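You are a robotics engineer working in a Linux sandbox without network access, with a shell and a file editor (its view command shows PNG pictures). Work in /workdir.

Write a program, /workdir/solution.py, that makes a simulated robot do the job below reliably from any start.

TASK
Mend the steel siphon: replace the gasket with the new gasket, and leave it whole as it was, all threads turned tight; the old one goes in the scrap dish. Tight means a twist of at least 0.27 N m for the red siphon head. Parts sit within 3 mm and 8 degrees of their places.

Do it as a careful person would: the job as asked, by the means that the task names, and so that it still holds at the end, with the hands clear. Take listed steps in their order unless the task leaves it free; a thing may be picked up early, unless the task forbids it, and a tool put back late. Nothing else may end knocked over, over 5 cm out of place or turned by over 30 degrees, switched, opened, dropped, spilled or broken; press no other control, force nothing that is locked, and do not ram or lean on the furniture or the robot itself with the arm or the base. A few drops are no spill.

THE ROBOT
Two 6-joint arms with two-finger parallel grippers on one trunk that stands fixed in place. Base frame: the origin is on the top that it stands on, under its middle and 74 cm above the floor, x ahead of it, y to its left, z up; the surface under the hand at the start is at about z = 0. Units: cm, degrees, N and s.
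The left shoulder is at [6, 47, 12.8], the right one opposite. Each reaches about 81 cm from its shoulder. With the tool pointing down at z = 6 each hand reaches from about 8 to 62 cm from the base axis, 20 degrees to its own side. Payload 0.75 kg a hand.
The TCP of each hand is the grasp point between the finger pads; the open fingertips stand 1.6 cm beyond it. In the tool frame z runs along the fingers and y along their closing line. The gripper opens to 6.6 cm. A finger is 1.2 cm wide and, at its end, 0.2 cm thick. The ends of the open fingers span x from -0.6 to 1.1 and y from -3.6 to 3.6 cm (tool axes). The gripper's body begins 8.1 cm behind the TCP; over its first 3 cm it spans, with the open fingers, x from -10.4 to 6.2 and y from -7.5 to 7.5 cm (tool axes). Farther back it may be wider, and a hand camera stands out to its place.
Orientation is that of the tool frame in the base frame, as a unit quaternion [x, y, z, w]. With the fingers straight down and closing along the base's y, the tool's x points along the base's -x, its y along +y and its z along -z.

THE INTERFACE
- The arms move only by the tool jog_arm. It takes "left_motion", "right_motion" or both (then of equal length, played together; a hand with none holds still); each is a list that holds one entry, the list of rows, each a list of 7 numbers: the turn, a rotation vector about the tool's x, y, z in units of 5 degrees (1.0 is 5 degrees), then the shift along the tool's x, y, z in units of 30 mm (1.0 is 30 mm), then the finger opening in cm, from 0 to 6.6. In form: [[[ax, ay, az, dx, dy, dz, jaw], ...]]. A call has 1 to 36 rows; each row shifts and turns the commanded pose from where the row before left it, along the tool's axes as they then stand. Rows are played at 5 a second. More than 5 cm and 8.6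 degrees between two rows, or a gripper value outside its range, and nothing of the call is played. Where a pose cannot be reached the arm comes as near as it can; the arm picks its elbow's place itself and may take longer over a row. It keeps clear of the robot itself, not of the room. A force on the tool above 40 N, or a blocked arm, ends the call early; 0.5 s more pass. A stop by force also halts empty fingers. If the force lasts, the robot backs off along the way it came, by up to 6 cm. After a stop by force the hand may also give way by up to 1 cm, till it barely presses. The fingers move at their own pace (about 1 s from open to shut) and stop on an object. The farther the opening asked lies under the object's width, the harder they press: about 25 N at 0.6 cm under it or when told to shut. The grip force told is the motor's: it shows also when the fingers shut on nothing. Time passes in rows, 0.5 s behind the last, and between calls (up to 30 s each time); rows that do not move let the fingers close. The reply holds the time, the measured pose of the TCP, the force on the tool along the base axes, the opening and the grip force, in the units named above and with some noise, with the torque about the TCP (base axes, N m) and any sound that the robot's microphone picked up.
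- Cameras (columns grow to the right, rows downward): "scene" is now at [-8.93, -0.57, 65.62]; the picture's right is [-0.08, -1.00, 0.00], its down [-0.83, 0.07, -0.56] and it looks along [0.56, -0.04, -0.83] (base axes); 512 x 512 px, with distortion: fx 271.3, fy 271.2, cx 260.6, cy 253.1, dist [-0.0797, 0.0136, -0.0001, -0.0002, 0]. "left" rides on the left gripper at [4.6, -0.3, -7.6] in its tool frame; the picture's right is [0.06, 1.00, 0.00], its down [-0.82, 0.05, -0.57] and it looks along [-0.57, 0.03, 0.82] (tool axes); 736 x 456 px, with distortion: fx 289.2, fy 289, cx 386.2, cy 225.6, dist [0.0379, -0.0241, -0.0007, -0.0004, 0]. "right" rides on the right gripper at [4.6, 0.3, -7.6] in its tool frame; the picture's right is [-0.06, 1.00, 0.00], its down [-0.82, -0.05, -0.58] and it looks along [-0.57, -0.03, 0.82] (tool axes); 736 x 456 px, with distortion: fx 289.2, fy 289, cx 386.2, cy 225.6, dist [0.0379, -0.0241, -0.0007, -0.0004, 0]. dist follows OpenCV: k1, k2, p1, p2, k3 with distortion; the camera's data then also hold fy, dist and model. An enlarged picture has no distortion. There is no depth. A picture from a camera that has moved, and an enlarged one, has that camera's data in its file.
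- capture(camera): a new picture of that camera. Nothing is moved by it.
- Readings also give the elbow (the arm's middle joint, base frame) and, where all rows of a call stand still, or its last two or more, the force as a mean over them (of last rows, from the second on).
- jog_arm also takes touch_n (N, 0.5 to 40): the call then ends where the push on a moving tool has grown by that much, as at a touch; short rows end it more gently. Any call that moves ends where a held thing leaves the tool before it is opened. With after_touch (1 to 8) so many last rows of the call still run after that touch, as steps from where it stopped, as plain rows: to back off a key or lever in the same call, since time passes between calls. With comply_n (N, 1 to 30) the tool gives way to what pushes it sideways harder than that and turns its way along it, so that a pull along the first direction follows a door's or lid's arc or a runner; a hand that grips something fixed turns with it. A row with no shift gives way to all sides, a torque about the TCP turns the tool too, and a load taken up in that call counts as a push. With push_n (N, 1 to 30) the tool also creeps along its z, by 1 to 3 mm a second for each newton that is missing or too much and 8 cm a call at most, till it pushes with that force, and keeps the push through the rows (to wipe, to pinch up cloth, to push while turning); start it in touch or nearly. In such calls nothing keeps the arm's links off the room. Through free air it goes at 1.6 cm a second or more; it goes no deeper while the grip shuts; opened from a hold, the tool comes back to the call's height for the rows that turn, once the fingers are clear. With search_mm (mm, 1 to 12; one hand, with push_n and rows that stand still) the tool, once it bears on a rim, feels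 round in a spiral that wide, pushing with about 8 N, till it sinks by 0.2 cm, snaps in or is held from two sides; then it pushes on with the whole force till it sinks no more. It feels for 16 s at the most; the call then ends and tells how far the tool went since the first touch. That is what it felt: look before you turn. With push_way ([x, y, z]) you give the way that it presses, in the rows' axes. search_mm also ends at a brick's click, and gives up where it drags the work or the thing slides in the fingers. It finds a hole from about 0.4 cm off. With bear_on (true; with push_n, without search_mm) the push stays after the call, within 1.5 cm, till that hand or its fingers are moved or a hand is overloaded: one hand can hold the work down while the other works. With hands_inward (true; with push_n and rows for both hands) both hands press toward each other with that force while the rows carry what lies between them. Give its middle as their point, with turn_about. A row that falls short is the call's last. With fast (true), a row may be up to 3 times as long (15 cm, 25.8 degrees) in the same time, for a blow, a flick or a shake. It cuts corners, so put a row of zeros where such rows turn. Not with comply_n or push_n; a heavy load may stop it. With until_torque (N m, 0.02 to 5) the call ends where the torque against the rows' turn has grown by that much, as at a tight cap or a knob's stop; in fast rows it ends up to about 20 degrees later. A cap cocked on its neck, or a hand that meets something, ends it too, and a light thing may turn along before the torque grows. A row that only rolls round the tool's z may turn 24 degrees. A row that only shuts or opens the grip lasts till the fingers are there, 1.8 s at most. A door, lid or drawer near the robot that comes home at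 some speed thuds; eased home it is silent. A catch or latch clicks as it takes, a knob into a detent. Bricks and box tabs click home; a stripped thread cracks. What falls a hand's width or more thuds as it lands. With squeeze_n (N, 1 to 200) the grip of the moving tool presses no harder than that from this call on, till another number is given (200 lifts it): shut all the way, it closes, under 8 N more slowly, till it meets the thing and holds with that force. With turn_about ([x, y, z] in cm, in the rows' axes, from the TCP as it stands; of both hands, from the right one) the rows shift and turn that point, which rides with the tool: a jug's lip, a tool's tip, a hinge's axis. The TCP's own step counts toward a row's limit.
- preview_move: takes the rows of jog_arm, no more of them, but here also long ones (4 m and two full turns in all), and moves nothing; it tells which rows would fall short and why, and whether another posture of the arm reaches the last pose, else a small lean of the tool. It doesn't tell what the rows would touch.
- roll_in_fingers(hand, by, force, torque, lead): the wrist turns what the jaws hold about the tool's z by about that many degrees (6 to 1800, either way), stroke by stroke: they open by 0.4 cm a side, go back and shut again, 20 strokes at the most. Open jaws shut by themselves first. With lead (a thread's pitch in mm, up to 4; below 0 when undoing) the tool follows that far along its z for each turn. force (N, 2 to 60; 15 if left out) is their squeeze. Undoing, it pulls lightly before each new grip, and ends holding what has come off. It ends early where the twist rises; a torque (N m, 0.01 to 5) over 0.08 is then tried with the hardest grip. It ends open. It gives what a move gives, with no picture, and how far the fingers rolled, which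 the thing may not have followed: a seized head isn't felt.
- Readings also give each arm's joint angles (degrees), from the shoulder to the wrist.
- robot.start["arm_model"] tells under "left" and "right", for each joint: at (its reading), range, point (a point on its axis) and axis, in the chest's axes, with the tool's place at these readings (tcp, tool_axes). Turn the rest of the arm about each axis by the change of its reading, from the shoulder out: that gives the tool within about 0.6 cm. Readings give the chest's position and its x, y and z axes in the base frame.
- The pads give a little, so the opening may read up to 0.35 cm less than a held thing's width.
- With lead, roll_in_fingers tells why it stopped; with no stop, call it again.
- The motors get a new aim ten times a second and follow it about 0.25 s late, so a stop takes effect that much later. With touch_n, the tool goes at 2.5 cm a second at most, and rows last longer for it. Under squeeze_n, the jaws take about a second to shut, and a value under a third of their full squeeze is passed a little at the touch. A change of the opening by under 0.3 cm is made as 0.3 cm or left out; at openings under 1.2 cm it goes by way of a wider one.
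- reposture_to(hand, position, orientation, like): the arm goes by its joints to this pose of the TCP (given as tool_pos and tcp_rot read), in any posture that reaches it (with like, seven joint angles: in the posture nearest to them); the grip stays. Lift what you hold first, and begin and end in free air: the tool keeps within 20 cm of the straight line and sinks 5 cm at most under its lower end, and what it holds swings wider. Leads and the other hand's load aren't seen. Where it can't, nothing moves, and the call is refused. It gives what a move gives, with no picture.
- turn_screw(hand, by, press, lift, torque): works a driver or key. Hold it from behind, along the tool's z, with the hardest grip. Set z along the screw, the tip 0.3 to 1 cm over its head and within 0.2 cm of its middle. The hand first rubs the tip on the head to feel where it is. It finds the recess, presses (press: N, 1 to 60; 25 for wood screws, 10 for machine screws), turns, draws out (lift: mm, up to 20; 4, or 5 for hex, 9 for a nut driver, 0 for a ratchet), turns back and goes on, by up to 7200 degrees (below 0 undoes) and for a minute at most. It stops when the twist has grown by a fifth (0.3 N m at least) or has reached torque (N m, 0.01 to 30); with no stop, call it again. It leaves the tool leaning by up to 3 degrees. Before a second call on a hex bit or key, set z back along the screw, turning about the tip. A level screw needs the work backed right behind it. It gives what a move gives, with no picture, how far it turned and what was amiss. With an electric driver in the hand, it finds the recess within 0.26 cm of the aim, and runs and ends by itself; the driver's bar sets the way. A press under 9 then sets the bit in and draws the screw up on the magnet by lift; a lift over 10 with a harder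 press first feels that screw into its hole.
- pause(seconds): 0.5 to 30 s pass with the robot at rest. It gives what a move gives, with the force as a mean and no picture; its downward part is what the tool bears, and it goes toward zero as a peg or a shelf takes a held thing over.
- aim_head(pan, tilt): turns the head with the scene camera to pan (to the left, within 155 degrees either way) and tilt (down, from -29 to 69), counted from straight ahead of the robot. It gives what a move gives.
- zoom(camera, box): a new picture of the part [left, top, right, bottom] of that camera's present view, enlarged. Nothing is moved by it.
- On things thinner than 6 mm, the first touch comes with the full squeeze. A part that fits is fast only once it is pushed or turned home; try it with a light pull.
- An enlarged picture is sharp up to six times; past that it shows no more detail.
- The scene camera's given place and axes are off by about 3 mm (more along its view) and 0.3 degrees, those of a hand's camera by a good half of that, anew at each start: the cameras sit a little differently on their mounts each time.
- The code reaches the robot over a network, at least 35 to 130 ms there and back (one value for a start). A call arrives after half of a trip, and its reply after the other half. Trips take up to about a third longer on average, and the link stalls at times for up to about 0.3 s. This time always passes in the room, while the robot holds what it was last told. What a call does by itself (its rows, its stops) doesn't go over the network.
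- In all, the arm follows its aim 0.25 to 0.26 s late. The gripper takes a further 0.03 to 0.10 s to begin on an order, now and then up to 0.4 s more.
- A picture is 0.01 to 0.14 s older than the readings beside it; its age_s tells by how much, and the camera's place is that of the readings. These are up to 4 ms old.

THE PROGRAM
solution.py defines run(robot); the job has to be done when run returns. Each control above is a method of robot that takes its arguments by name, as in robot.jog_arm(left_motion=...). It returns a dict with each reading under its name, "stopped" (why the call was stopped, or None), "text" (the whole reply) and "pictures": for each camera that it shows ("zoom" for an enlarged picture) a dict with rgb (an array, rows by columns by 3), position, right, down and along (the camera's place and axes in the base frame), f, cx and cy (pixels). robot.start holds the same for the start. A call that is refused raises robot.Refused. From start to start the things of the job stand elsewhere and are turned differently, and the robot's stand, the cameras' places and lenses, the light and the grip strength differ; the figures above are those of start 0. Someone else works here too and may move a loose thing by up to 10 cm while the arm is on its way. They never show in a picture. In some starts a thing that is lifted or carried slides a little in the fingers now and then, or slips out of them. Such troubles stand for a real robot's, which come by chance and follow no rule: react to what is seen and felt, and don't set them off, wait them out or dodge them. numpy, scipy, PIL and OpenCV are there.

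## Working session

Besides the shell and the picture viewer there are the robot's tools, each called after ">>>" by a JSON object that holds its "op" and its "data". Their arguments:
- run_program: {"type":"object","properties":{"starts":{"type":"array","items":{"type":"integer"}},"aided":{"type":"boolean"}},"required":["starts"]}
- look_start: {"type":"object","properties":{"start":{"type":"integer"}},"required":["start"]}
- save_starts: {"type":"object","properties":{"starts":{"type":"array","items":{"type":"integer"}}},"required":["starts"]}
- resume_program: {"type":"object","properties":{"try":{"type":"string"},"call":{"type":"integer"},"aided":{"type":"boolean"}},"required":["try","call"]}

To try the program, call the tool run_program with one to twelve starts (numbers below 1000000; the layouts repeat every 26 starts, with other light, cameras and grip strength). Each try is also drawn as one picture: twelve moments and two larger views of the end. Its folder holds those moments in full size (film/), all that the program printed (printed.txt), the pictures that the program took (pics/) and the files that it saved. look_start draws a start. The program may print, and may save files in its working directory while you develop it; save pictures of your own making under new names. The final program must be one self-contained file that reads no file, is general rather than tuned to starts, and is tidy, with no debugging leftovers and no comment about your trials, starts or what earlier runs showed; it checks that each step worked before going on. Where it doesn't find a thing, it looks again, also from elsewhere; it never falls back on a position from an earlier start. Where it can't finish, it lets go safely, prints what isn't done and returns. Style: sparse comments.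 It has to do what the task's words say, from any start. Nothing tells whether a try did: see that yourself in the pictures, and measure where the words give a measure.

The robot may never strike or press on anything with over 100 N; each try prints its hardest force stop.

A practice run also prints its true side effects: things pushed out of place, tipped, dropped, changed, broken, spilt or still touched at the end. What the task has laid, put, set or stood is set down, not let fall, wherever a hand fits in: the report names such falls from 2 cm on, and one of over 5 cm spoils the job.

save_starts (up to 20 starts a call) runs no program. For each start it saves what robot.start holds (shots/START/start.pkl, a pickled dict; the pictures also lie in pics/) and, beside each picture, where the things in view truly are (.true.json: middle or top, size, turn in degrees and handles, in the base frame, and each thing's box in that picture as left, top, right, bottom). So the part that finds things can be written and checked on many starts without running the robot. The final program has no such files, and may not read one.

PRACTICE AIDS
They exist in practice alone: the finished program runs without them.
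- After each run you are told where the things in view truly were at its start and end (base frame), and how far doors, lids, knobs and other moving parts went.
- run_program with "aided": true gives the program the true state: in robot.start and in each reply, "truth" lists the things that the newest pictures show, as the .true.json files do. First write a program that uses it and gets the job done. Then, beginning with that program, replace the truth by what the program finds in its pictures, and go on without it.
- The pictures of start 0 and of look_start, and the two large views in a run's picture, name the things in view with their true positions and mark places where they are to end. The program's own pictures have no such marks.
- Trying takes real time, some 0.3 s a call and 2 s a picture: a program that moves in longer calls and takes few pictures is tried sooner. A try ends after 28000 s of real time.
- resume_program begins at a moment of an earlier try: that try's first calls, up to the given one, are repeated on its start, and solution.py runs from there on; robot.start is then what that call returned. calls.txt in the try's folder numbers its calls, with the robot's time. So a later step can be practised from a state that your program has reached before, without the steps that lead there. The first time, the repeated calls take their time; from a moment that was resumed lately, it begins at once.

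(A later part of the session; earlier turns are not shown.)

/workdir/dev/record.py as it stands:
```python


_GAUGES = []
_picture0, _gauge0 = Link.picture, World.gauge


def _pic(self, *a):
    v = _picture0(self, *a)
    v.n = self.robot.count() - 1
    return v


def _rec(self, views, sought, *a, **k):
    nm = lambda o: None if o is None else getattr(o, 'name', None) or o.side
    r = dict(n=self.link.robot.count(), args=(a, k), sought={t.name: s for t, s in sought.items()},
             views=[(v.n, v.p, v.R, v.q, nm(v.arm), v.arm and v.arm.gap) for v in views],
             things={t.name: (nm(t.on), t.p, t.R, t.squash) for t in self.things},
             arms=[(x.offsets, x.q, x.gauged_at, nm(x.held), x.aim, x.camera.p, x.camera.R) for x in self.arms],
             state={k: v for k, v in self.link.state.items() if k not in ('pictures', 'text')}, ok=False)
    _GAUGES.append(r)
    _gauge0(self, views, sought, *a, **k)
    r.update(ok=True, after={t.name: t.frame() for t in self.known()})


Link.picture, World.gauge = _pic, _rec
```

```bash
cd /workdir && ls && ls dev && md5sum solution.py dev/final_046.py && wc -l src/*.py && cat mk.sh
```

```text
__pycache__
build.sh
dev
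last.sh
mk.sh
mont.py
pics
runs
shots
solution.py
src
start0
base.py
clean_tight.py
debug.py
drift.py
e1.py
e2.py
e3.py
e4.py
e5.py
e6.py
e7.py
e8.py
e9.py
ecc.py
exp_tube.py
extract.py
fallen_mc.py
final_035.py
final_042.py
final_046.py
fuzz.sh
g.py
geo1.py
harness.py
holes.py
holes2.py
mc.py
mock.py
mocks.sh
moved.py
movetest.py
neck.py
pinch.py
plantest.py
record.py
shapes.py
sight.py
slides.py
spot_all.py
spot_old.py
src_035
src_037
src_039
src_042
src_043
src_045pre
src_046
state.py
sub.py
t.py
tidy.py
tight.py
tools.py
touch.py
vis.py
vis_old.py
1971ab2d2ee352cad27ce95ef49815c7  solution.py
1971ab2d2ee352cad27ce95ef49815c7  dev/final_046.py
  395 src/a_arm.py
  359 src/b_vis.py
  100 src/c_shapes.py
  310 src/d_world.py
  666 src/e_job.py
 1830 total
cd /workdir; cat src/[a-z]_*.py > solution.py
if [ "$1" = final ]; then python3 -m py_compile solution.py && echo built final; exit; fi
cat dev/debug.py dev/record.py >> solution.py
if [ -n "$1" ]; then echo "RESUME=('$1',$2)" >> solution.py; else echo "RESUME=None" >> solution.py; fi
cat dev/harness.py >> solution.py; python3 -m py_compile solution.py && echo built
```

```bash
cd /workdir && cat src/e_job.py
```

```text
PINCH = np.array([0.33, 0, 1.3])  # the place on the pads that takes a gasket's flange
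CONE, SKIRT = 5.0, 2.8  # heights of the grips on the head, for turning and for carrying
FIRM, TIGHT = 0.3, 0.5  # N m beyond the drag of the free thread; a weak grip slips between the two
ON_THREAD = (0, 0, 0.1, 0, 0, 10)
IN_NECK = (0.03, 0.03, 0.1, 0, 0, 0)
ASKEW = (0.1, 0.1, 0.3, 6, 6, 0)
GASKET_IN_HAND = (0.25, 0.05, 0.25, 3, 5, 0)
TUBE_IN_HAND = (0.2, 0.05, 0.2, 0, 4, 2)
HEAD_IN_HAND = (0.2, 0.05, 0.3, 1, 3, 4)
ALL_ROUND = np.outer(sorted(range(-168, 181, 12), key=abs), np.eye(6)[5])
SLID = np.outer([0, 0.4, 0.8, -0.4, 1.3, -0.8], np.eye(6)[2])
HANGING = [[4.5 * np.sin(swing), 0, slide + 4.5 * np.cos(swing) - 4.5, 0, np.degrees(swing), 0]
           for slide, swing in ((2.2, 0), (3, 0), (3.8, 0), (3.5, 0.4), (3.5, -0.4), (3.5, 0.8), (3.5, -0.8))]
HEAD_SHIFTED = np.vstack([SLID, ALL_ROUND[1:7], HANGING])  # the ways in which the head may move in the fingers
ASLANT = (-50, -47, -53)  # degrees from plumb of a hand that takes a fallen head to stand it up
NARROW, SOFT = 5.2, 18  # the opening (cm) and the squeeze (N) for a gasket


class Job(World):
    def __init__(self, robot):
        super().__init__(robot)
        self.undone, self.off_centre, self.drag = 0.0, 0.0, []
        self.label = self.first_label = self.missed = None
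        self.mark = self.first_mark = None  # how the tight head is turned against the bottle's label

    def steps(self):
        return [('finding the parts', self.survey), ('taking the head off', self.take_head_off),
                ('lifting the dip tube out', self.lift_tube), ('taking the old gasket out', self.take_old_gasket),
                ('fitting the new gasket', self.fit_new_gasket), ('putting the dip tube back', self.return_tube),
                ('putting the head on', self.put_head_on), ('tightening the head', self.tighten),
                ('putting the old gasket in the dish', self.scrap_old_gasket)]

    def survey(self):
        for arm in self.arms:
            arm.reposture(arm.q)
            arm.calibrate_camera()
        for arm in self.arms:
            self.rest(arm)
        self.link.call('aim_head', pan=8, tilt=60)
        self.head.put(self.bottle, UP * HEAD_TIGHT)
        view = self.overview()
        for thing in (self.bottle, self.head, self.dish, self.stand, self.new):
            if not self.spot(thing, view) and thing is not self.stand:
                self.find(thing)
        self.map_table(view)

    # Taking and setting down

    def grasp_pose(self, thing, R):
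        if thing.tip:
            return thing.p + 2.5 * thing.R[:, 2], R
        if thing is self.head:
            return thing.at + UP * SKIRT, R
        return thing.at + UP * ((0.9 if thing.on else 1.05) + 0.4 * norm(R[:2, 2])) - R @ PINCH, R

    def plan_grasp(self, arm, thing, ignored=()):
        """The best posture for a grasp, from ever wider choices."""
        if thing.tip:
            axis = heading(thing.R[:, 2])
            choices = [([axis], ASLANT, 0.8), ([axis, axis + 180], range(-30, 31, 10), 0.8),
                       (axis + np.array([-10, 0, 10, 170, 180, 190]), range(-40, 41, 5), 0.25)]
        elif thing is self.head:
            # Only one way round lets the wrist set the head on the bottle as it stood.
            side = 180 * (abs(wrap(self.first_mark + self.label - arm.azimuth(self.bottle.p))) > 90)
            across, tilts = thing.yaw + side + np.array([0, -12, 12, -24, 24]), range(-20, 21, 5)
            choices = [(across[:1], [0], 0.8), (across, [0], 0.8), (across, tilts, 0.25), (across + 180, tilts, 0.25)]
        elif thing.on:
            choices = [(range(0, 360, 15), [0], 0.8), (range(0, 360, 5), [0], 0.25)]
        else:
            choices = [(range(0, 360, 15), range(-30, 31, 15), 0.8), (range(0, 360, 5), range(-35, 36, 5), 0.25)]
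        for azimuths, tilts, least in choices:
            poses = [self.grasp_pose(thing, tool_axes(azimuth, 90 - tilt)) for azimuth in azimuths for tilt in tilts]
            with suppress(Miss):
                return self.plan(arm, poses, (thing, *ignored), self.opening(thing), least=least)
        raise Miss(f'the {arm.side} hand cannot get at the {thing.name}')

    def opening(self, thing):
        return OPEN if thing is self.head or thing.on else NARROW

    def grasp(self, arm, thing, ignored=()):
        """Comes down on a thing, measuring it twice on the way, and shuts the fingers on it."""
        big = thing is self.head
        q = self.plan_grasp(arm, thing, ignored)
        R, planned = arm.chain.pose(q)[1], thing.at
        arm.grip(self.opening(thing))
        self.travel(arm, arm.backed(q, 10 if big else 6))
        for distance, reach in ((8 if big else 2.5, 3), (0, 1)):
            arm.settle(0.1)
            yaw = thing.yaw
            if big:
                self.gauge([arm.look()], {thing: thing.play(LOOSE)}, reach, 0.7, ALL_ROUND)
            else:
                spread = thing.play(LOOSE) if thing.on is None else ASKEW if thing.p[2] > SEAT + 0.3 else IN_NECK
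                self.gauge([arm.look()], {thing: spread}, reach, 0.45)
            if norm(thing.at - planned) > 2.5 or abs(wrap(thing.yaw - yaw)) > 20:
                raise Miss(f'the {thing.name} has been moved')
            p, R = self.grasp_pose(thing, turn(UP * (thing.yaw - yaw)) @ R)
            arm.line(p - distance * R[:, 2], R, speed=5)
        arm.settle()
        if thing.on:
            self.feel_for_flange(arm)
        self.shut(arm, thing, 200 if big else SOFT)
        arm.hold(thing)
        if not big:
            thing.squash = np.diag([1, arm.gap / 3.7, 1])

    @staticmethod
    def feel_for_flange(arm):
        """For a deep pinch the fingers begin on the steel neck, and creep up until rubber gives between them."""
        for _ in range(5):
            arm.grip(0, SOFT)
            if arm.gap < 3.4:
                break
            arm.grip(NARROW)
            arm.step(UP * 0.2, speed=2)
            arm.settle()

    @staticmethod
    def shut(arm, thing, squeeze=200):
        arm.grip(0, squeeze)
        if not -0.6 < arm.gap - thing.width < 0.3:
            gap = arm.gap
            arm.release()
            arm.back(3)
            raise Miss(f'the fingers shut to {gap:.1f} cm, not on the {thing.name}')

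    def locate(self, thing):
        """Makes sure of a thing's place; one that a grasp has just missed is sought all over the table."""
        seen = self.look_round()
        if thing is self.missed or thing not in seen:
            self.missed = None
            self.find(thing)

    def retrieve(self, thing, height):
        """Looks for the head or the tube when it has slipped: first on the bottle, then on the table."""
        if thing.p is None:
            self.rest(self.right if thing is self.tube else self.left)
            self.look_round()
            thing.put(self.bottle, UP * height)
            if not self.spot(thing, self.overview(self.bottle.p + UP * 12, 14)):
                thing.on = thing.p = None
                if thing is self.tube:
                    raise Miss('the dip tube is neither in the hand nor in the bottle')
                self.find(thing)

    def trace(self, gasket):
        """Looks whether a gasket that has slipped or been put in is in the neck; if not, it is sought on the table."""
        if gasket.p is None or gasket.on is self.bottle:
            self.rest(self.left)
            self.look_round()
            if self.neck_empty():
                gasket.on = gasket.p = None
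                self.find(gasket)
            elif gasket.p is None:
                gasket.put(self.bottle, UP * (SEAT + 0.4))

    def pick(self, arm, thing):
        if arm.held is not thing:
            self.locate(thing)
            if thing.tip:
                self.stand_head_up()
            self.lift(arm, thing)

    def lift(self, arm, thing):
        self.missed = thing
        self.grasp(arm, thing)
        self.missed = None
        arm.back(6)

    def gets_at(self, arm, thing):
        with suppress(Miss):
            self.plan_grasp(arm, thing)
            return True
        return False

    def stand_head_up(self):
        """A fallen head is taken aslant from its top end, so that the hand still points down when it stands again."""
        head = self.head
        for _ in range(3):
            arm = self.left if self.gets_at(self.left, head) else self.right
            self.lift(arm, head)
            if head.R[2, 2] < -0.5 and head.R[0, 2] < 0:
                head.tip = 0
            self.park(arm, [self.left])
            self.rest(arm)
            self.locate(head)
            if not head.tip:
                return
        raise Miss('the head still lies on its side')

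    def lay_down(self, arm, by_sight):
        """Lays a fallen head where the left hand can take it aslant."""
        lying = copy(self.head)
        for place in self.free_places(arm, [self.left], 13):
            for yaw in self.left.azimuth(place) + np.sign(lying.tip) * 90 + np.array([0, -30, 30, -60, 60]):
                lying.lay(place, yaw, lying.tip)
                grasp = self.grasp_pose(lying, tool_axes(heading(lying.R[:, 2]), 90 - ASLANT[0]))
                try:
                    self.plan(self.left, [grasp], [self.head], least=1.2)
                    q = self.plan_carry(arm, lying.p, [yaw])
                except Miss:
                    continue
                self.tried.append(place)
                return self.set_down(arm, lying.p, q, by_sight)
        raise Miss('there is no free place for the head')

    def plan_carry(self, arm, place, yaws=range(0, 360, 15), **options):
        return self.plan(arm, [arm.carrying(place, yaw) for yaw in yaws], **options)

    @staticmethod
    def yaw_at(arm, q):
        """How the held thing is turned at the true joint angles q."""
        return heading(arm.chain.pose(q)[1] @ arm.held.R[:, 0])

    @staticmethod
    def check_upright(thing):
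        if thing.frame()[1][2] @ thing.resting(0)[2] < 0.92:
            raise Miss(f'the {thing.name} has swung in the fingers')

    def set_down(self, arm, place, q, by_sight=True):
        thing, yaw = arm.held, self.yaw_at(arm, q)
        self.travel(arm, arm.backed(q, 6))
        arm.settle(0.1)
        if by_sight:
            spread, guesses = (HEAD_IN_HAND, HEAD_SHIFTED) if thing is self.head else (GASKET_IN_HAND, SLID)
            view = arm.look()
            self.gauge([view, self.overview(place)], {thing: spread}, 1, 0.5, guesses)
            self.check_upright(thing)
            if self.over_dish(place):
                self.gauge([view], {self.dish: self.dish.play(LOOSE)}, 1.5, 0.45)
                if norm((self.dish.p - place) * FLAT) > 2:
                    raise Miss('the dish has been moved')
            arm.line(*arm.carrying(place + UP * 1.2, yaw), speed=5)
        if not arm.lower(place[2]):
            raise Miss(f'the {thing.name} met nothing to stand on')
        thing.put(None, thing.at * FLAT + UP * place[2], thing.yaw, thing.tip)
        arm.release()
        arm.back(8)

    def park(self, arm, takers, by_sight=True):
        """Sets the held thing down where the takers can get it again."""
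        thing = arm.held
        self.look_round()
        if thing.tip:
            return self.lay_down(arm, by_sight)
        for least in (1.5, 0.8):
            for place in self.free_places(arm, takers, 13 if thing is self.head else 9):
                standing = copy(thing)
                standing.put(None, place)
                try:
                    q = self.plan_carry(arm, place, least=least)
                    for taker in set(takers) - {arm}:
                        self.plan(taker, [self.grasp_pose(standing, tool_axes(azimuth)) for azimuth in range(0, 360, 15)])
                except Miss:
                    continue
                self.tried.append(place)
                return self.set_down(arm, place, q, by_sight)
        raise Miss(f'there is no free place for the {thing.name}')

    # The thread

    def gauge_head(self, way):
        """Measures from above how far the head is undone; gives the hand's heading that leaves most to turn that way."""
        arm, head = self.left, self.head
        head.p = UP * np.clip(HEAD_TIGHT + PITCH * self.undone / 360, HEAD_TIGHT, HEAD_LOOSE)
        azimuth = arm.azimuth(head.at)
        for reach in (4, 1.5) if arm.doubt()[0] > 0.2 * MISREADING[0] else (1.5,):
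            facing = azimuth + way * (wrap(way * (head.yaw - azimuth) + 35, 180) - 35)
            p = head.at + UP * 11.5
            self.travel(arm, self.plan(arm, [(p, arm.leaned(p, tool_axes(facing)))]))
            arm.settle(0.1)
            self.gauge([arm.look()], {head: ON_THREAD}, reach, 0.7, ALL_ROUND)
        self.label = self.label_heading()
        if self.mark is None:
            self.align_scene()
            self.first_label = self.label
            self.mark = self.first_mark = head.yaw - self.label
        self.undone += wrap(head.yaw - self.label - self.mark - self.undone)
        return facing + wrap(head.yaw - facing, 180)

    def seize_head(self, way, height):
        """Grips the head across its lever for turning it that way (1 undoes); gives how far the wrist can then turn."""
        arm, head = self.left, self.head
        facing = self.gauge_head(way)
        R = tool_axes(facing)
        for above in (8.5, height):
            p = head.at + UP * above + R[:, 0] * self.off_centre * (way > 0)
            arm.line(p, arm.leaned(p, R), speed=6)
        arm.settle()
        self.shut(arm, head)
        return 100 - way * wrap(facing - arm.azimuth(head.at))

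    def turn_head(self, degrees):
        self.left.roll(degrees)
        self.head.R = turn(UP * degrees) @ self.head.R
        self.undone += degrees

    def leave_head(self):
        self.left.press(0)
        self.left.release()
        self.left.back(6.5)

    def take_head_off(self):
        """The bottle stands loose, so the hand presses it on the table whenever it turns the head."""
        arm, head = self.left, self.head
        self.look_round()
        self.retrieve(head, HEAD_LOOSE)
        if head.on is self.bottle:
            for _ in range(12):
                if self.undone > THREAD + 5:
                    break
                stroke = min(self.seize_head(1, CONE), THREAD + 15 - self.undone)
                p, R = arm.frame()
                arm.press(20 if self.undone < 40 else 14)
                self.turn_head(stroke)
                if stroke > 150:
                    # An off-centre grip rocks the bottle; it shows in how far half a turn pushes the hand aside.
                    self.off_centre = np.clip(self.off_centre + 0.35 * (arm.at - p) @ R[:, 0], -0.6, 0.6)
                self.leave_head()
            self.seize_head(1, SKIRT)
            start = arm.at[2]
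            arm.step(UP * 0.3, speed=2)
            self.turn_head(15)
            arm.step(UP * 0.9, speed=2, rest=2)
            free = arm.at[2] > start + 0.6
            if free:
                arm.step(UP * 1.5, speed=2)
            if not free or self.bottle_lifted():
                arm.step(UP * (start - arm.goal[0][2]), speed=2)
                self.leave_head()
                self.undone -= 360
                raise Miss('the head is still on its thread')
            head.p = head.p + UP * (arm.at[2] - start)
            arm.hold(head)
            if self.tube.p is None:
                self.tube.put(self.bottle, UP * FLANGE)
                self.old.put(self.bottle, UP * SEAT)
            arm.back(7, speed=4)
        if arm.held:
            self.park(arm, [arm])
        self.rest(arm)
        self.locate(head)

    def put_head_on(self):
        """The thread takes where the head is set down, so it is set down turned as it stood when tight."""
        arm, head = self.left, self.head
        if head.p is None:
            self.retrieve(head, HEAD_LOOSE)
            self.mark, self.undone = head.yaw - self.label, THREAD
        if head.on is self.bottle:
            return
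        for holder in self.arms:
            if holder.held:
                # A grasp that has failed once is taken anew at a freer place.
                self.park(holder, [arm])
                self.rest(holder)
        self.go(self.right, self.folded(self.right, True))
        self.locate(self.bottle)
        self.label = self.label_heading()
        self.pick(arm, head)
        if head.at[1] < self.bottle.p[1] + 5:
            self.rest(arm)  # makes way for the right hand, whose camera watches the fit
        self.go_level(*self.level_pose(15, 23.5))
        yaw, between = self.first_mark + self.label, self.bottle.p + UP * (FLANGE + 3.2)
        q = self.plan_carry(arm, self.bottle.p + UP * HEAD_LOOSE, [yaw], ignored=(self.bottle, self.tube, self.new))
        self.travel(arm, arm.raised(q, FLANGE + 9))
        for height in (FLANGE + 5.2, FLANGE + 2.0, FLANGE + 1.3):
            arm.settle()
            views = [arm.look(), self.closeup(self.right, between, 7), self.overview(between, 9)]
            self.gauge(views, {head: HEAD_IN_HAND, self.tube: IN_NECK}, 1.2, 0.55, HEAD_SHIFTED)
            self.check_upright(head)
            arm.line(*arm.carrying(self.bottle.p + UP * height, yaw), speed=3)
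        arm.settle()
        arm.line(*arm.carrying(self.bottle.p + UP * HEAD_LOOSE, yaw), speed=2, rest=2)
        if arm.lag() < 1.2:
            arm.press(9)
        if arm.lag() > 0.6:
            arm.press(0)
            arm.back(7, speed=4)
            raise Miss('the head did not go over the dip tube')
        self.right.back(7)
        stroke = 100 + (arm.aim + arm.offsets)[5]
        poses = [arm.carrying(self.bottle.p + UP * HEAD_LOOSE, yaw - stroke * k / 3) for k in (1, 2, 3)]
        self.mark, self.undone, arm.held = yaw - self.label, THREAD - stroke, None
        head.put(self.bottle, UP * HEAD_LOOSE, yaw - stroke)
        for pose in poses:
            arm.line(*pose)
        self.leave_head()

    def screw_home(self):
        """Turns the head stroke by stroke until the twist has risen well beyond the drag of the free thread."""
        arm = self.left
        for _ in range(12):
            stroke = self.seize_head(-1, CONE)
            arm.press(20 if self.undone < stroke + 40 else 14)
            twist, firm = 0.0, 0
            while stroke > 1 and firm < 4:
                degrees = min(stroke, 4 if twist > 0.12 else np.clip(self.undone - 35, 6, 65))
                self.turn_head(-degrees)
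                stroke -= degrees
                if self.undone > 60 or not self.drag:
                    self.drag.append(arm.twist())
                twist = arm.twist() - np.median(self.drag)
                firm += 4 if twist > TIGHT else twist > FIRM
            self.leave_head()
            if firm >= 4:
                break
        else:
            raise Miss('the head did not come tight')
        self.gauge_head(-1)

    def turn_bottle(self, degrees):
        """With its weight eased, the bottle turns along with its tight head."""
        way = 1 if degrees > 0 else -1
        stroke = self.seize_head(way, CONE)
        self.left.press(-3)
        self.turn_head(way * min(abs(degrees), stroke))
        self.leave_head()

    def tighten(self):
        self.rest(self.right)
        self.look_round()
        self.screw_home()
        if self.undone > 100:
            self.take_head_off()
            self.put_head_on()
            raise Miss('the head jammed on its thread and was put on anew')
        drift = wrap(self.label - self.first_label)
        if abs(drift) > 18:
            self.turn_bottle(-drift)
        if abs(drift) > 18 or self.undone > 5:
            self.screw_home()
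        self.rest(self.left)

    # The dip tube, with its valve and spring

    def closeup(self, arm, point, radius):
        return arm.look(arm.camera.carried(*arm.frame()).box(point, radius))

    def level_pose(self, short, height):
        """The right hand level, pointing at the bottle's axis from that far off."""
        R = tool_axes(self.right.azimuth(self.bottle.p) + 25, 15, 180)
        return self.bottle.p + UP * height - short * R[:, 2], R

    def go_level(self, p, R):
        q = self.right.chain.posture(p, R, LEVEL_WRIST)
        if q is None:
            raise Miss('the right hand cannot reach the bottle')
        self.go(self.right, q)

    def lift_tube(self):
        arm, tube = self.right, self.tube
        self.retrieve(tube, FLANGE)
        if arm.held is not tube:
            self.look_round()
            arm.grip(OPEN)
            self.go_level(*self.level_pose(9, FLANGE + 1))
            for short, reach in ((4, 4), (0.5, 1)):
                arm.settle(0.1)
                self.gauge([arm.look()], {tube: IN_NECK}, reach)
                arm.line(*self.level_pose(short, FLANGE + 0.75), speed=4)
            arm.settle()
            self.shut(arm, tube)
            arm.hold(tube)
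            arm.step(UP * 1.5, speed=3)
        arm.step(UP * (FLANGE + 17.5 - tube.at[2]), speed=5)
        self.gauge([arm.look(), self.overview(self.bottle.p + UP * 25)], {tube: TUBE_IN_HAND, self.old: IN_NECK}, least=0.4)
        arm.swing(arm.aim - 40 * np.eye(6)[0], speed=15)

    def hover_tube(self):
        """Brings the tube's lower end over the bottle's mouth; gives how the tube is turned there."""
        arm = self.right
        yaw = heading(self.level_pose(0, 0)[1] @ self.tube.R[:, 0])
        q = arm.chain.posture(*arm.carrying(self.bottle.p + UP * (FLANGE + 17.5), yaw), LEVEL_WRIST)
        if q is None:
            raise Miss('the right hand cannot reach the bottle')
        arm.swing(q - arm.offsets, speed=15)
        arm.settle()
        return yaw

    def return_tube(self):
        arm, tube = self.right, self.tube
        self.rest(self.left)
        self.retrieve(tube, FLANGE)
        if tube.on is self.bottle:
            return
        self.look_round()
        gasket = {thing: IN_NECK for thing in (self.old, self.new) if thing.on is self.bottle and not self.neck_empty()}
        yaw = self.hover_tube()
        for attempt in range(5):
            views = [arm.look(), self.overview(self.bottle.p + UP * 26, 12)]
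            self.gauge(views, {tube: TUBE_IN_HAND, **gasket}, 1.0 if attempt == 0 else 0, 0.45)
            p, R = tube.frame()
            if attempt and norm((p - 15 * R[:, 2] - self.bottle.p) * FLAT) < 0.1:
                break
            arm.line(*arm.carrying(self.bottle.p + UP * (FLANGE + 15.5), yaw), speed=3)
            arm.settle()
        self.sink_tube(yaw)
        self.gauge([arm.look()], {tube: (0.05, 0.05, 0.4, 0, 0, 0)})

    def sink_tube(self, yaw):
        """Feels for the hole with the tube's end, and lets the tube down into it."""
        arm = self.right
        arm.line(*arm.carrying(self.bottle.p + UP * (FLANGE + 14.5), yaw), speed=2, rest=1)
        for radius in (0.35, 0.6, 0.9):
            if arm.lag() > 0.1:
                arm.stir(radius)
        for depth in (1.1, 2.5):
            arm.line(*arm.carrying(self.bottle.p + UP * (FLANGE + 15 - depth), yaw), speed=2, rest=1)
            if arm.lag() > 0.4:
                arm.step(UP * (depth + 2), speed=3)
                raise Miss('the dip tube missed the hole')
        arm.line(*arm.carrying(self.bottle.p + UP * (FLANGE + 1), yaw), speed=4)
        arm.lower(FLANGE)
        self.tube.put(self.bottle, UP * FLANGE)
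        arm.release()
        arm.back(6)

    # The gaskets

    def take_old_gasket(self):
        arm, old = self.left, self.old
        self.trace(old)
        if old.on is self.bottle:
            self.grasp(arm, old, [self.bottle])
            start, pull = arm.at[2], 2.0
            for _ in range(24):
                # The gasket is worked out with a pull that stays under the bottle's weight.
                arm.press(-pull)
                arm.wiggle(16)
                rise = arm.at[2] - start
                if rise > 0.85:
                    arm.step(UP * 2, speed=3)
                    break
                pull += np.clip(0.7 * (arm.told('ft_force')[2] + 4.5), -4, 2) + 2 * (rise > 0.5)
            arm.press(0)
            if rise <= 0.85 or self.bottle_lifted():
                arm.step(UP * (start + 0.3 - arm.goal[0][2]), speed=2)
                old.put(self.bottle, UP * SEAT)
                arm.release()
                raise Miss('the old gasket did not come out')
            arm.back(4)
        if arm.held:
            self.park(arm, self.arms)

    def fit_new_gasket(self):
        arm, new = self.left, self.new
        self.trace(new)
        if new.on is not self.bottle:
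            self.pick(arm, new)
            rim = self.bottle.p + UP * RIM
            q = self.plan_carry(arm, rim + UP, gap=arm.gap, watched=rim)
            yaw = self.yaw_at(arm, q)
            aside = -2.5 * unit((arm.chain.pose(q)[1] @ arm.camera.p + 0.01 * arm.chain.pose(q)[1][:, 0]) * FLAT)
            self.travel(arm, arm.chain.solve(*arm.carrying(rim + 2.5 * UP + aside, yaw), q))
            for reach, height in ((2.5, 0.7), (0, 0.3)):
                arm.settle()
                views = [arm.look(), self.overview(rim - 7 * UP, 13)]
                self.gauge(views, {new: GASKET_IN_HAND, self.bottle: self.bottle.play(STEADY)}, reach, 0.45)
                arm.line(*arm.carrying(self.bottle.p + UP * (RIM + height), yaw), speed=3)
            arm.settle()
            arm.line(*arm.carrying(self.bottle.p + UP * (SEAT - 0.1), yaw), speed=1.5)
            arm.wiggle(8)
            new.put(self.bottle, UP * (SEAT + 0.2))
            arm.release()
            arm.back(4)
        self.seat(new)

    def seat(self, gasket):
        """Presses a gasket home with the fingertips."""
        arm = self.left
        R = arm.chain.pose(self.plan_grasp(arm, gasket, [self.bottle]))[1]
        top = lambda height: self.bottle.p + UP * (FLANGE + height) - R @ [0.3, 0, 1.67]
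        self.travel(arm, arm.chain.posture(top(3), R))
        arm.settle(0.1)
        self.gauge([arm.look()], {gasket: ASKEW})
        arm.grip(2.2)
        arm.line(top(0.9), R, speed=4)
        arm.settle()
        arm.line(top(0), R, speed=2)
        for newtons in range(10, 27, 4):
            arm.press(newtons)
            if norm(arm.told('ft_force')) > 29:
                break
        arm.press(0)
        arm.back(3)
        arm.grip(OPEN)
        gasket.put(self.bottle, UP * SEAT)
        self.gauge([arm.look(), self.overview(self.bottle.p + UP * 11, 13)], {gasket: (0.03, 0.03, 0.3, 2, 2, 0)})
        if gasket.p[2] > SEAT + 0.3:
            raise Miss('the new gasket is not home')

    def scrap_old_gasket(self):
        arm, old = self.right, self.old
        self.locate(self.dish)
        if arm.held is not old:
            self.pass_over(old)
        self.pick(arm, old)
        place = self.dish.p + UP * DISH_FLOOR
        self.set_down(arm, place, self.plan_carry(arm, place))
        self.rest(arm)
        if all(norm((patch - place) * FLAT) > 2.5 for patch in self.overview(place, 10).blobs(*old.patch)):
            raise Miss('the old gasket is not in the dish')

    def pass_over(self, thing):
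        """Has the left hand bring a thing nearer if the right hand cannot get at it."""
        if not self.left.held:
            self.locate(thing)
            if self.gets_at(self.right, thing):
                return
        self.pick(self.left, thing)
        self.park(self.left, self.arms)
        self.rest(self.left)

    # Trouble

    def recover(self):
        """Frees the hands of whatever they were working on, and brings them into open air."""
        for arm in self.arms:
            with suppress(Miss):
                if arm.load.any():
                    arm.press(0)
                if not arm.held and arm.gap < OPEN - 0.3:
                    arm.release()
                    arm.back(4)
                arm.line(*arm.chain.pose(arm.raised(arm.aim + arm.offsets, TRAVEL_HEIGHT)), speed=6)
                arm.reposture(arm.q)
            arm.gauged_at = None
        for arm in self.arms:
            with suppress(Miss):
                if not arm.held:
                    self.rest(arm)

    def give_up(self):
        """Puts down what the hands still hold, in the end by feel alone."""
        for by_sight in (True, True, False, False):
            for arm in self.arms:
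                if arm.held:
                    with suppress(Miss):
                        if arm.held is not self.tube:
                            self.park(arm, [arm], by_sight)
                        elif by_sight:
                            self.return_tube()
                        else:
                            self.sink_tube(self.hover_tube())
                    self.recover()


def run(robot):
    job = Job(robot)
    steps = job.steps()
    for done, (name, step) in enumerate(steps):
        for _ in range(6):
            try:
                step()
                break
            except Miss as miss:
                print(f'While {name}: {miss}.')
                job.recover()
        else:
            job.give_up()
            print('Not done:', ', '.join(name for name, _ in steps[done:]) + '.')
            return
    print('The gasket is replaced, the head is tight and the old gasket is in the dish.')
```

```bash
cd /workdir && cat src/d_world.py
```

```text
LOOSE, STEADY = 1.0, 0.3  # how far a thing on the table may be from where it was seen
SCENE = (0.2,) * 6
TRAVEL_HEIGHT = 31.0
LEVEL_WRIST = (-80, -35)  # forearm roll and wrist bend for a level hand with its camera on top


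class World:
    """Knows where the things are, measures them in pictures and finds free ways between them."""

    def __init__(self, robot):
        self.link = Link(robot)
        self.left, self.right = self.arms = self.link.arms
        self.bottle = Thing('bottle', BOTTLE, ('blue', 0, 5, 50))
        self.head = Thing('head', HEAD, ('red', 4, 12, 50), range(0, 360, 30), width=5.1)
        self.tube = Thing('dip tube', TUBE, width=3.5)
        self.old = Thing('old gasket', [gasket_shape('grey')], ('hole', 1.4, 0.3, 4), width=3.2)
        self.new = Thing('new gasket', [gasket_shape('red')], ('red', 1.2, 4, 20), width=3.2)
        self.stand = Thing('tube stand', STAND, ('wood', 2, 30, 120))
        self.dish = Thing('scrap dish', DISH, ('blue', 1.5, 70, 220), range(0, 180, 30))
        self.things = [self.bottle, self.head, self.tube, self.old, self.new, self.stand, self.dish]
        self.fixtures = [(shape, np.zeros(3), EYE) for shape in MAST]
        self.fixtures += [(ARM_BASE, arm.chain.points[0] * FLAT, EYE) for arm in self.arms]
        self.clutter = self.bare = self.hidden = np.zeros((0, 3))
        self.tried = []
        self.scene, self.scene_error = View(robot.start['pictures']['scene']), np.zeros(3)

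    def known(self):
        return [thing for thing in self.things if thing.p is not None]

    def overview(self, point=None, radius=14):
        """A picture of the scene camera, enlarged around a point if one is given."""
        view = self.link.picture('scene', None if point is None else self.scene.box(point, radius))
        view.p = view.p - self.scene_error
        if point is None:
            self.scene = view
        return view

    def match(self, views, things, sought, spreads, reach, guess=np.zeros(6)):
        """Fits the poses in `spreads` to pictures; gives their changes and the worst agreement among the sought.

        The search begins with the first sought thing shifted and turned by `guess`.
        """
        owners = [thing for thing in things for _ in thing.shapes]
        robot = {arm: arm.bodies(arm.q + arm.offsets, arm.gap) for arm in self.arms}
        covers = [[body for arm in self.arms if arm is not view.arm for body in robot[arm]] for view in views]
        guess = np.outer([owner is next(iter(sought)) for owner in spreads], guess)

        def model(x):
            changes = dict(zip(spreads, guess + x.reshape(-1, 6)))
            bodies = [body for thing in things for body in thing.bodies(changes)]
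            placed = [view.arm.placed(view, changes.get(view.arm, 0)) if view.arm
                      else view.shifted(changes.get(view, np.zeros(6))) for view in views]
            return [(view, bodies + cover) for view, cover in zip(placed, covers)]

        spread = np.concatenate(list(spreads.values()), dtype=float)
        groups = {thing: [k for k, owner in enumerate(owners) if owner is thing] for thing in things}
        x = rough_fit(model, spread, [groups[thing] for thing in things if thing in spreads], reach) if reach else None
        x, agreeing, wanted = fit(model, spread, x=x)
        agreement = min(agreeing[groups[thing]].sum() / max(wanted[groups[thing]].sum(), 14) for thing in sought)
        return dict(zip(spreads, guess + x.reshape(-1, 6))), agreement

    def gauge(self, views, sought, reach=1.0, least=0.55, guesses=(np.zeros(6),)):
        """Measures the sought things (thing: spread), and with them the arms' offsets."""
        spreads = {thing: thing.play(STEADY) for thing in self.known() if thing.on is None}
        spreads.update({thing.on: thing.on.doubt() for thing in sought if thing.on in self.arms})
        for view in views:
            spreads[view.arm or view] = view.arm.doubt() if view.arm else SCENE
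        best = None, 0
        for guess in guesses:
            match = self.match(views, self.known(), sought, {**spreads, **sought}, reach, guess)
            if best[0] is None or match[1] > best[1] + 0.03:
                best = match
            if best[1] > 0.78:
                break
        if best[1] < least:
            raise Miss(f'the {" and the ".join(thing.name for thing in sought)} did not show as expected')
        for owner, change in best[0].items():
            if owner not in views:
                owner.adopt(change)

    def spot(self, thing, view, within=np.inf):
        """Looks for a thing in one picture, up to some distance from its last place."""
        best, found = -np.inf, None
        others = [other for other in self.known() if other is not thing]
        tips = (0, TIPPED, -TIPPED) if thing is self.head and not thing.on else (0,)
        for p in [thing.p] if thing.on else self.candidates(thing, view, others):
            moved = 0 if thing.p is None else norm(p - thing.p)
            for tip, yaw in product(tips, thing.yaws) if moved < within else ():
                guess = copy(thing)
                if tip:
                    guess.lay(p, yaw, tip)
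                else:
                    guess.put(thing.on, p, yaw)
                spreads = {guess: (0, 0, 0, 0, 0, 15), view: SCENE} if thing.on else {guess: guess.play(LOOSE)}
                changes, agreement = self.match([view], [guess] + others, [guess], spreads, 0 if thing.on else 2.5)
                agreement -= 0.12 * (thing is self.old or tip != 0)  # these are more easily mistaken
                score = agreement - 0.005 * min(moved, 10)
                if agreement > 0.7 and score > best:
                    guess.adopt(changes[guess])
                    best, found = score, guess
        if found:
            thing.p, thing.R, thing.tip, thing.squash = found.p, found.R, found.tip, EYE
        return found is not None

    def candidates(self, thing, view, others):
        """Places within reach where a patch of the thing's colour shows that nothing else accounts for."""
        view = view.arm.placed(view) if view.arm else view
        others = [other for other in others if other is not self.dish and other.on is not thing]
        bodies = self.fixtures + [body for other in others for body in other.bodies()]
        bodies += [body for arm in self.arms for body in arm.bodies(arm.q + arm.offsets, arm.gap)]
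        for patch in view.blobs(*thing.patch):
            p = patch * FLAT + UP * DISH_FLOOR * (thing is not self.dish and self.over_dish(patch))
            near = p[0] > -16 and abs(p[1]) < 60 and min(norm((p - arm.chain.shoulder) * FLAT) for arm in self.arms) < 72
            bare = not np.any(np.linalg.norm(self.clutter - p, axis=1) < 2)
            covered = stuff_at(view, bodies, view.project([patch]))[1][0] < norm(patch - view.p)
            apart = all(norm(p - other.p) > (6.8 if other is self.bottle else 3.2) for other in others if other.on is None)
            if near and bare and apart and not covered:
                yield p

    def over_dish(self, p):
        return self.dish.p is not None and bool(np.all(abs((p - self.dish.p) @ self.dish.R)[:2] < (6, 4.5)))

    def viewpoints(self):
        free = [arm for arm in self.arms if arm.held is not self.tube]
        for arm in free:
            self.rest(arm)
        yield self.overview()
        if self.bottle.p is not None:
            yield self.overview(self.bottle.p, 25)
        for arm in free:
            inward = -np.sign(arm.chain.shoulder[1])
            for distance, azimuth in ((42, 45), (42, 75), (26, 75), (26, 30)):
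                p = arm.chain.shoulder * FLAT + distance * toward(inward * azimuth) + UP * TRAVEL_HEIGHT
                with suppress(Miss):
                    self.travel(arm, self.plan(arm, [(p, tool_axes(inward * azimuth))]))
                    yield arm.look()
            self.rest(arm)

    def find(self, thing):
        """Looks for a thing with the scene camera, and then from above with the hands' cameras."""
        for view in self.viewpoints():
            if self.spot(thing, view):
                if view.arm:
                    with suppress(Miss):
                        self.gauge([view], {thing: thing.play(3 * LOOSE)}, 4)
                    self.rest(view.arm)
                return
        raise Miss(f'the {thing.name} was not found')

    def look_round(self):
        """Notes what has been moved on the table; gives the things that were seen."""
        view, seen = self.overview(), []
        for thing in self.known():
            if thing.on is None:
                agreement = self.match([view], self.known(), [thing], {thing: thing.play(STEADY), view: SCENE}, 0)[1]
                if agreement > 0.7 or self.spot(thing, view, 16):
                    seen.append(thing)
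        return seen

    def sight_bottle(self, spread):
        """A close view of the bottle from the scene camera, and how far from its known place it shows there."""
        view = self.overview(self.bottle.p + UP * 8)
        changes, agreement = self.match([view], self.known(), [self.bottle], {self.bottle: spread, view: SCENE}, 2.0)
        if agreement < 0.4:
            raise Miss('the bottle did not show as expected')
        return view.shifted(changes[view]), changes[self.bottle][:3]

    def align_scene(self):
        """Shifts the scene camera, and what it has found, to agree with where a hand has measured the bottle."""
        shift = self.sight_bottle(self.bottle.play(LOOSE))[1]
        self.scene_error = self.scene_error + shift
        for thing in self.known():
            if thing.on is None and thing is not self.bottle:
                thing.p = thing.p - shift

    def bottle_lifted(self):
        """Whether the bottle has come up with what was lifted off it."""
        return self.sight_bottle((0.15, 0.15, 2, 0, 0, 0))[1][2] > 1.2

    def neck_empty(self):
        """Whether the bottle's mouth shows dark inside its rim, as it does without a gasket."""
        view, shift = self.sight_bottle(self.bottle.play(LOOSE))
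        circle = np.array([toward(angle) for angle in range(0, 360, 15)])
        uv = view.project(self.bottle.p + shift + UP * RIM + np.multiply.outer([0.9, 1.6], circle))
        mouth, rim = np.median(view.sample('light', uv), axis=1)
        return mouth < 0.55 * rim

    def label_heading(self):
        """Which way the bottle's label faces; a hand may hide one end of it."""
        view, shift = self.sight_bottle(self.bottle.play(LOOSE))
        view = view.moved(view.p - shift, view.R)
        angles = heading(view.p - self.bottle.p) + np.arange(-70, 71)
        points = [[self.bottle.p + 5.22 * toward(angle) + UP * z for z in np.arange(5, 10, 0.25)] for angle in angles]
        u, v = np.clip(view.project(points).round().astype(int), 0, view.size - 1).T
        blue, seen = view.mask('blue')[v, u].mean(0) > 0.25, view.mask('black')[v, u].mean(0) < 0.3
        middles = np.arange(angles[0] - 30, angles[-1] + 30)
        misfit = ((abs(angles - middles[:, None]) < LABEL / 2) != blue) @ seen.astype(int)
        best = middles[misfit <= misfit.min() + 1]
        if (blue & seen).sum() < 20 or np.ptp(best) > 12:
            raise Miss("the bottle's label did not show")
        return best.mean()

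    def map_table(self, view):
        """Notes where the table is seen to be bare, where something unknown stands, and what the siphon hides."""
        light = view.smooth.mean(2)
        dark = (view.smooth / view.table).max(2) < 0.5
        robot = cv2.dilate(cv2.morphologyEx(dark.astype(np.uint8), cv2.MORPH_OPEN, square(7)), square(17)) > 0
        edges = cv2.erode(light, square(5)) < 0.72 * cv2.dilate(light, square(5))
        lines = light < 0.87 * cv2.morphologyEx(light, cv2.MORPH_CLOSE, square(7))
        edges, lines = (cv2.dilate(mask.astype(np.uint8), square(7)) > 0 for mask in (edges, lines))
        cells = np.mgrid[-12:66:1.5, -66:72:1.5, 0:1].reshape(3, -1).T
        uv = view.project(cells)
        near = np.vstack([np.zeros(2)] + [size * toward(angle)[:2] for size in (4, 8, 12) for angle in range(0, 360, 45)])
        behind = {thing: np.any([stuff_at(view, thing.bodies(), uv + d)[0] != '' for d in near], axis=0)
                  for thing in self.known()}
        u, v = np.clip(uv.round().astype(int), 0, view.size - 1).T
        unseen = robot[v, u] | ~view.shows(uv) | np.any(list(behind.values()), axis=0)
        self.clutter, self.bare = cells[lines[v, u] & ~unseen], cells[~edges[v, u] & ~unseen]
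        self.hidden = cells[(behind[self.bottle] | behind[self.head]) & (cells[:, 0] > self.bottle.p[0] + 8)]

    def obstacles(self, arm, ignored=()):
        """Points on everything that an arm has to keep clear of."""
        other = self.right if arm is self.left else self.left
        bodies = self.fixtures + other.bodies(other.q + other.offsets, other.gap)
        bodies += [body for thing in self.known() if thing not in ignored and thing.on is not arm for body in thing.bodies()]
        return np.vstack([surface(bodies)] + [self.clutter + UP * z for z in (2, 8, 14, 20, 26)])

    @staticmethod
    def clearance(arm, q, gap, points):
        bodies = arm.bodies(q, gap)[:-1]
        over_table = min((shape.corners @ axes.T + p)[:, 2].min() for shape, p, axes in bodies[2:])
        points = points[np.linalg.norm(points - bodies[0][1], axis=1) < 45]
        return min(over_table + 0.5, *(shape.distance((points - p) @ axes) for shape, p, axes in bodies))

    def plan(self, arm, poses, ignored=(), gap=OPEN, watched=None, least=0.8):
        """The true joint angles for the best of some poses: roomy, upright, and leaving a point in the scene camera's view."""
        points, ranked, best = self.obstacles(arm, ignored), [], (-np.inf, None)
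        for p, R in poses:
            q = arm.chain.posture(p, R)
            if q is None or q[4] < 15 or abs(q[5]) > (135 if R[2, 2] < -0.72 else 162):
                continue
            cost = abs(q[5]) / 120 + abs(q[3]) / 60 + 5 * np.sqrt(max(1 + R[2, 2], 0))
            if watched is not None:
                uv = self.scene.project([watched + 2 * toward(angle) + UP * z for angle in range(0, 360, 60) for z in (-2, 0, 2)])
                cost += 4 * np.mean(stuff_at(self.scene, arm.bodies(arm.backed(q, 2), gap), uv)[0] != '')
            room = self.clearance(arm, q, gap, points)
            if room > least:
                ranked.append((min(room, 3.5) - cost, cost, q))
        for score, cost, q in sorted(ranked, key=lambda entry: -entry[0]):
            if score <= best[0]:
                break
            above = arm.backed(q, 6)
            way = [q, arm.backed(q, 3)] + [arm.raised(above, z) for z in np.linspace(0, TRAVEL_HEIGHT, 8)]
            room = min(self.clearance(arm, step, gap, points) for step in way)
            if room > least and min(room, 3.5) - cost > best[0]:
                best = min(room, 3.5) - cost, q
        if best[1] is None:
            raise Miss(f'the {arm.side} hand has no free way to its goal')
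        return best[1]

    def free_places(self, arm, takers, room):
        """Bare places on the table, those with most room and in easy reach of the takers first."""
        x, y, _ = self.bare.T
        cells = self.bare[(x > -4) & (x < self.bottle.p[0] + 8) & (abs(y) < 50)]
        points = np.vstack([self.obstacles(arm), self.hidden])
        free = KDTree(points[points[:, 2] < 19, :2]).query(cells[:, :2])[0]
        score = np.minimum(free, room) - 0.4 * np.maximum(4 - cells[:, 0], 0)
        for taker in takers:
            distance = np.linalg.norm((cells - taker.chain.shoulder) * FLAT, axis=1)
            easy = 42 if len(takers) == 1 else 52
            score -= (0.4 if taker is arm else 0.2) * np.maximum(distance - easy, 0) + 0.4 * np.maximum(28 - distance, 0)
        score -= 0.02 * np.linalg.norm(cells - self.bottle.p, axis=1) + 100 * (free < 0.55 * room)
        for place in self.tried:
            score -= 5 * (np.linalg.norm(cells - place, axis=1) < 8)
        for _ in range(12):
            if score.max() < -50:
                break
            place = cells[np.argmax(score)]
            yield place
            score[np.linalg.norm(cells - place, axis=1) < 3.5] = -100

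    def travel(self, arm, q):
        """Goes up, over everything and down to the true joint angles q."""
        height = TRAVEL_HEIGHT + 6 * (arm.held is self.head and self.head.R[2, 2] > -0.8)  # held aslant, it swings low
        start, end = arm.raised(arm.aim + arm.offsets, height), arm.raised(q, height)
        arm.line(*arm.chain.pose(start))
        if start[4] * end[4] < 0:
            # Rows cannot take the wrist through its straight posture.
            level, down = self.folded(arm, True), self.folded(arm)
            for via in [level, 0.45 * level + 0.55 * down, down][::int(np.sign(end[4]))]:
                (arm.swing if via[4] * arm.aim[4] > 0 else arm.reposture)(via - arm.offsets)
        arm.swing(end - arm.offsets)
        arm.line(*arm.chain.pose(q))

    @staticmethod
    def folded(arm, level=False):
        """The arm's place of rest ahead of its shoulder, with the hand pointing down or level."""
        p = arm.chain.shoulder * FLAT + UP * 34
        if level:
            return arm.chain.posture(p + 38 * toward(15), tool_axes(40, 15, 180), LEVEL_WRIST)
        return arm.chain.posture(p + 24 * toward(0), tool_axes(0))

    def go(self, arm, q):
        if np.abs(q - arm.aim - arm.offsets).max() > 5:
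            self.travel(arm, q)

    def rest(self, arm):
        self.go(arm, self.folded(arm))
```

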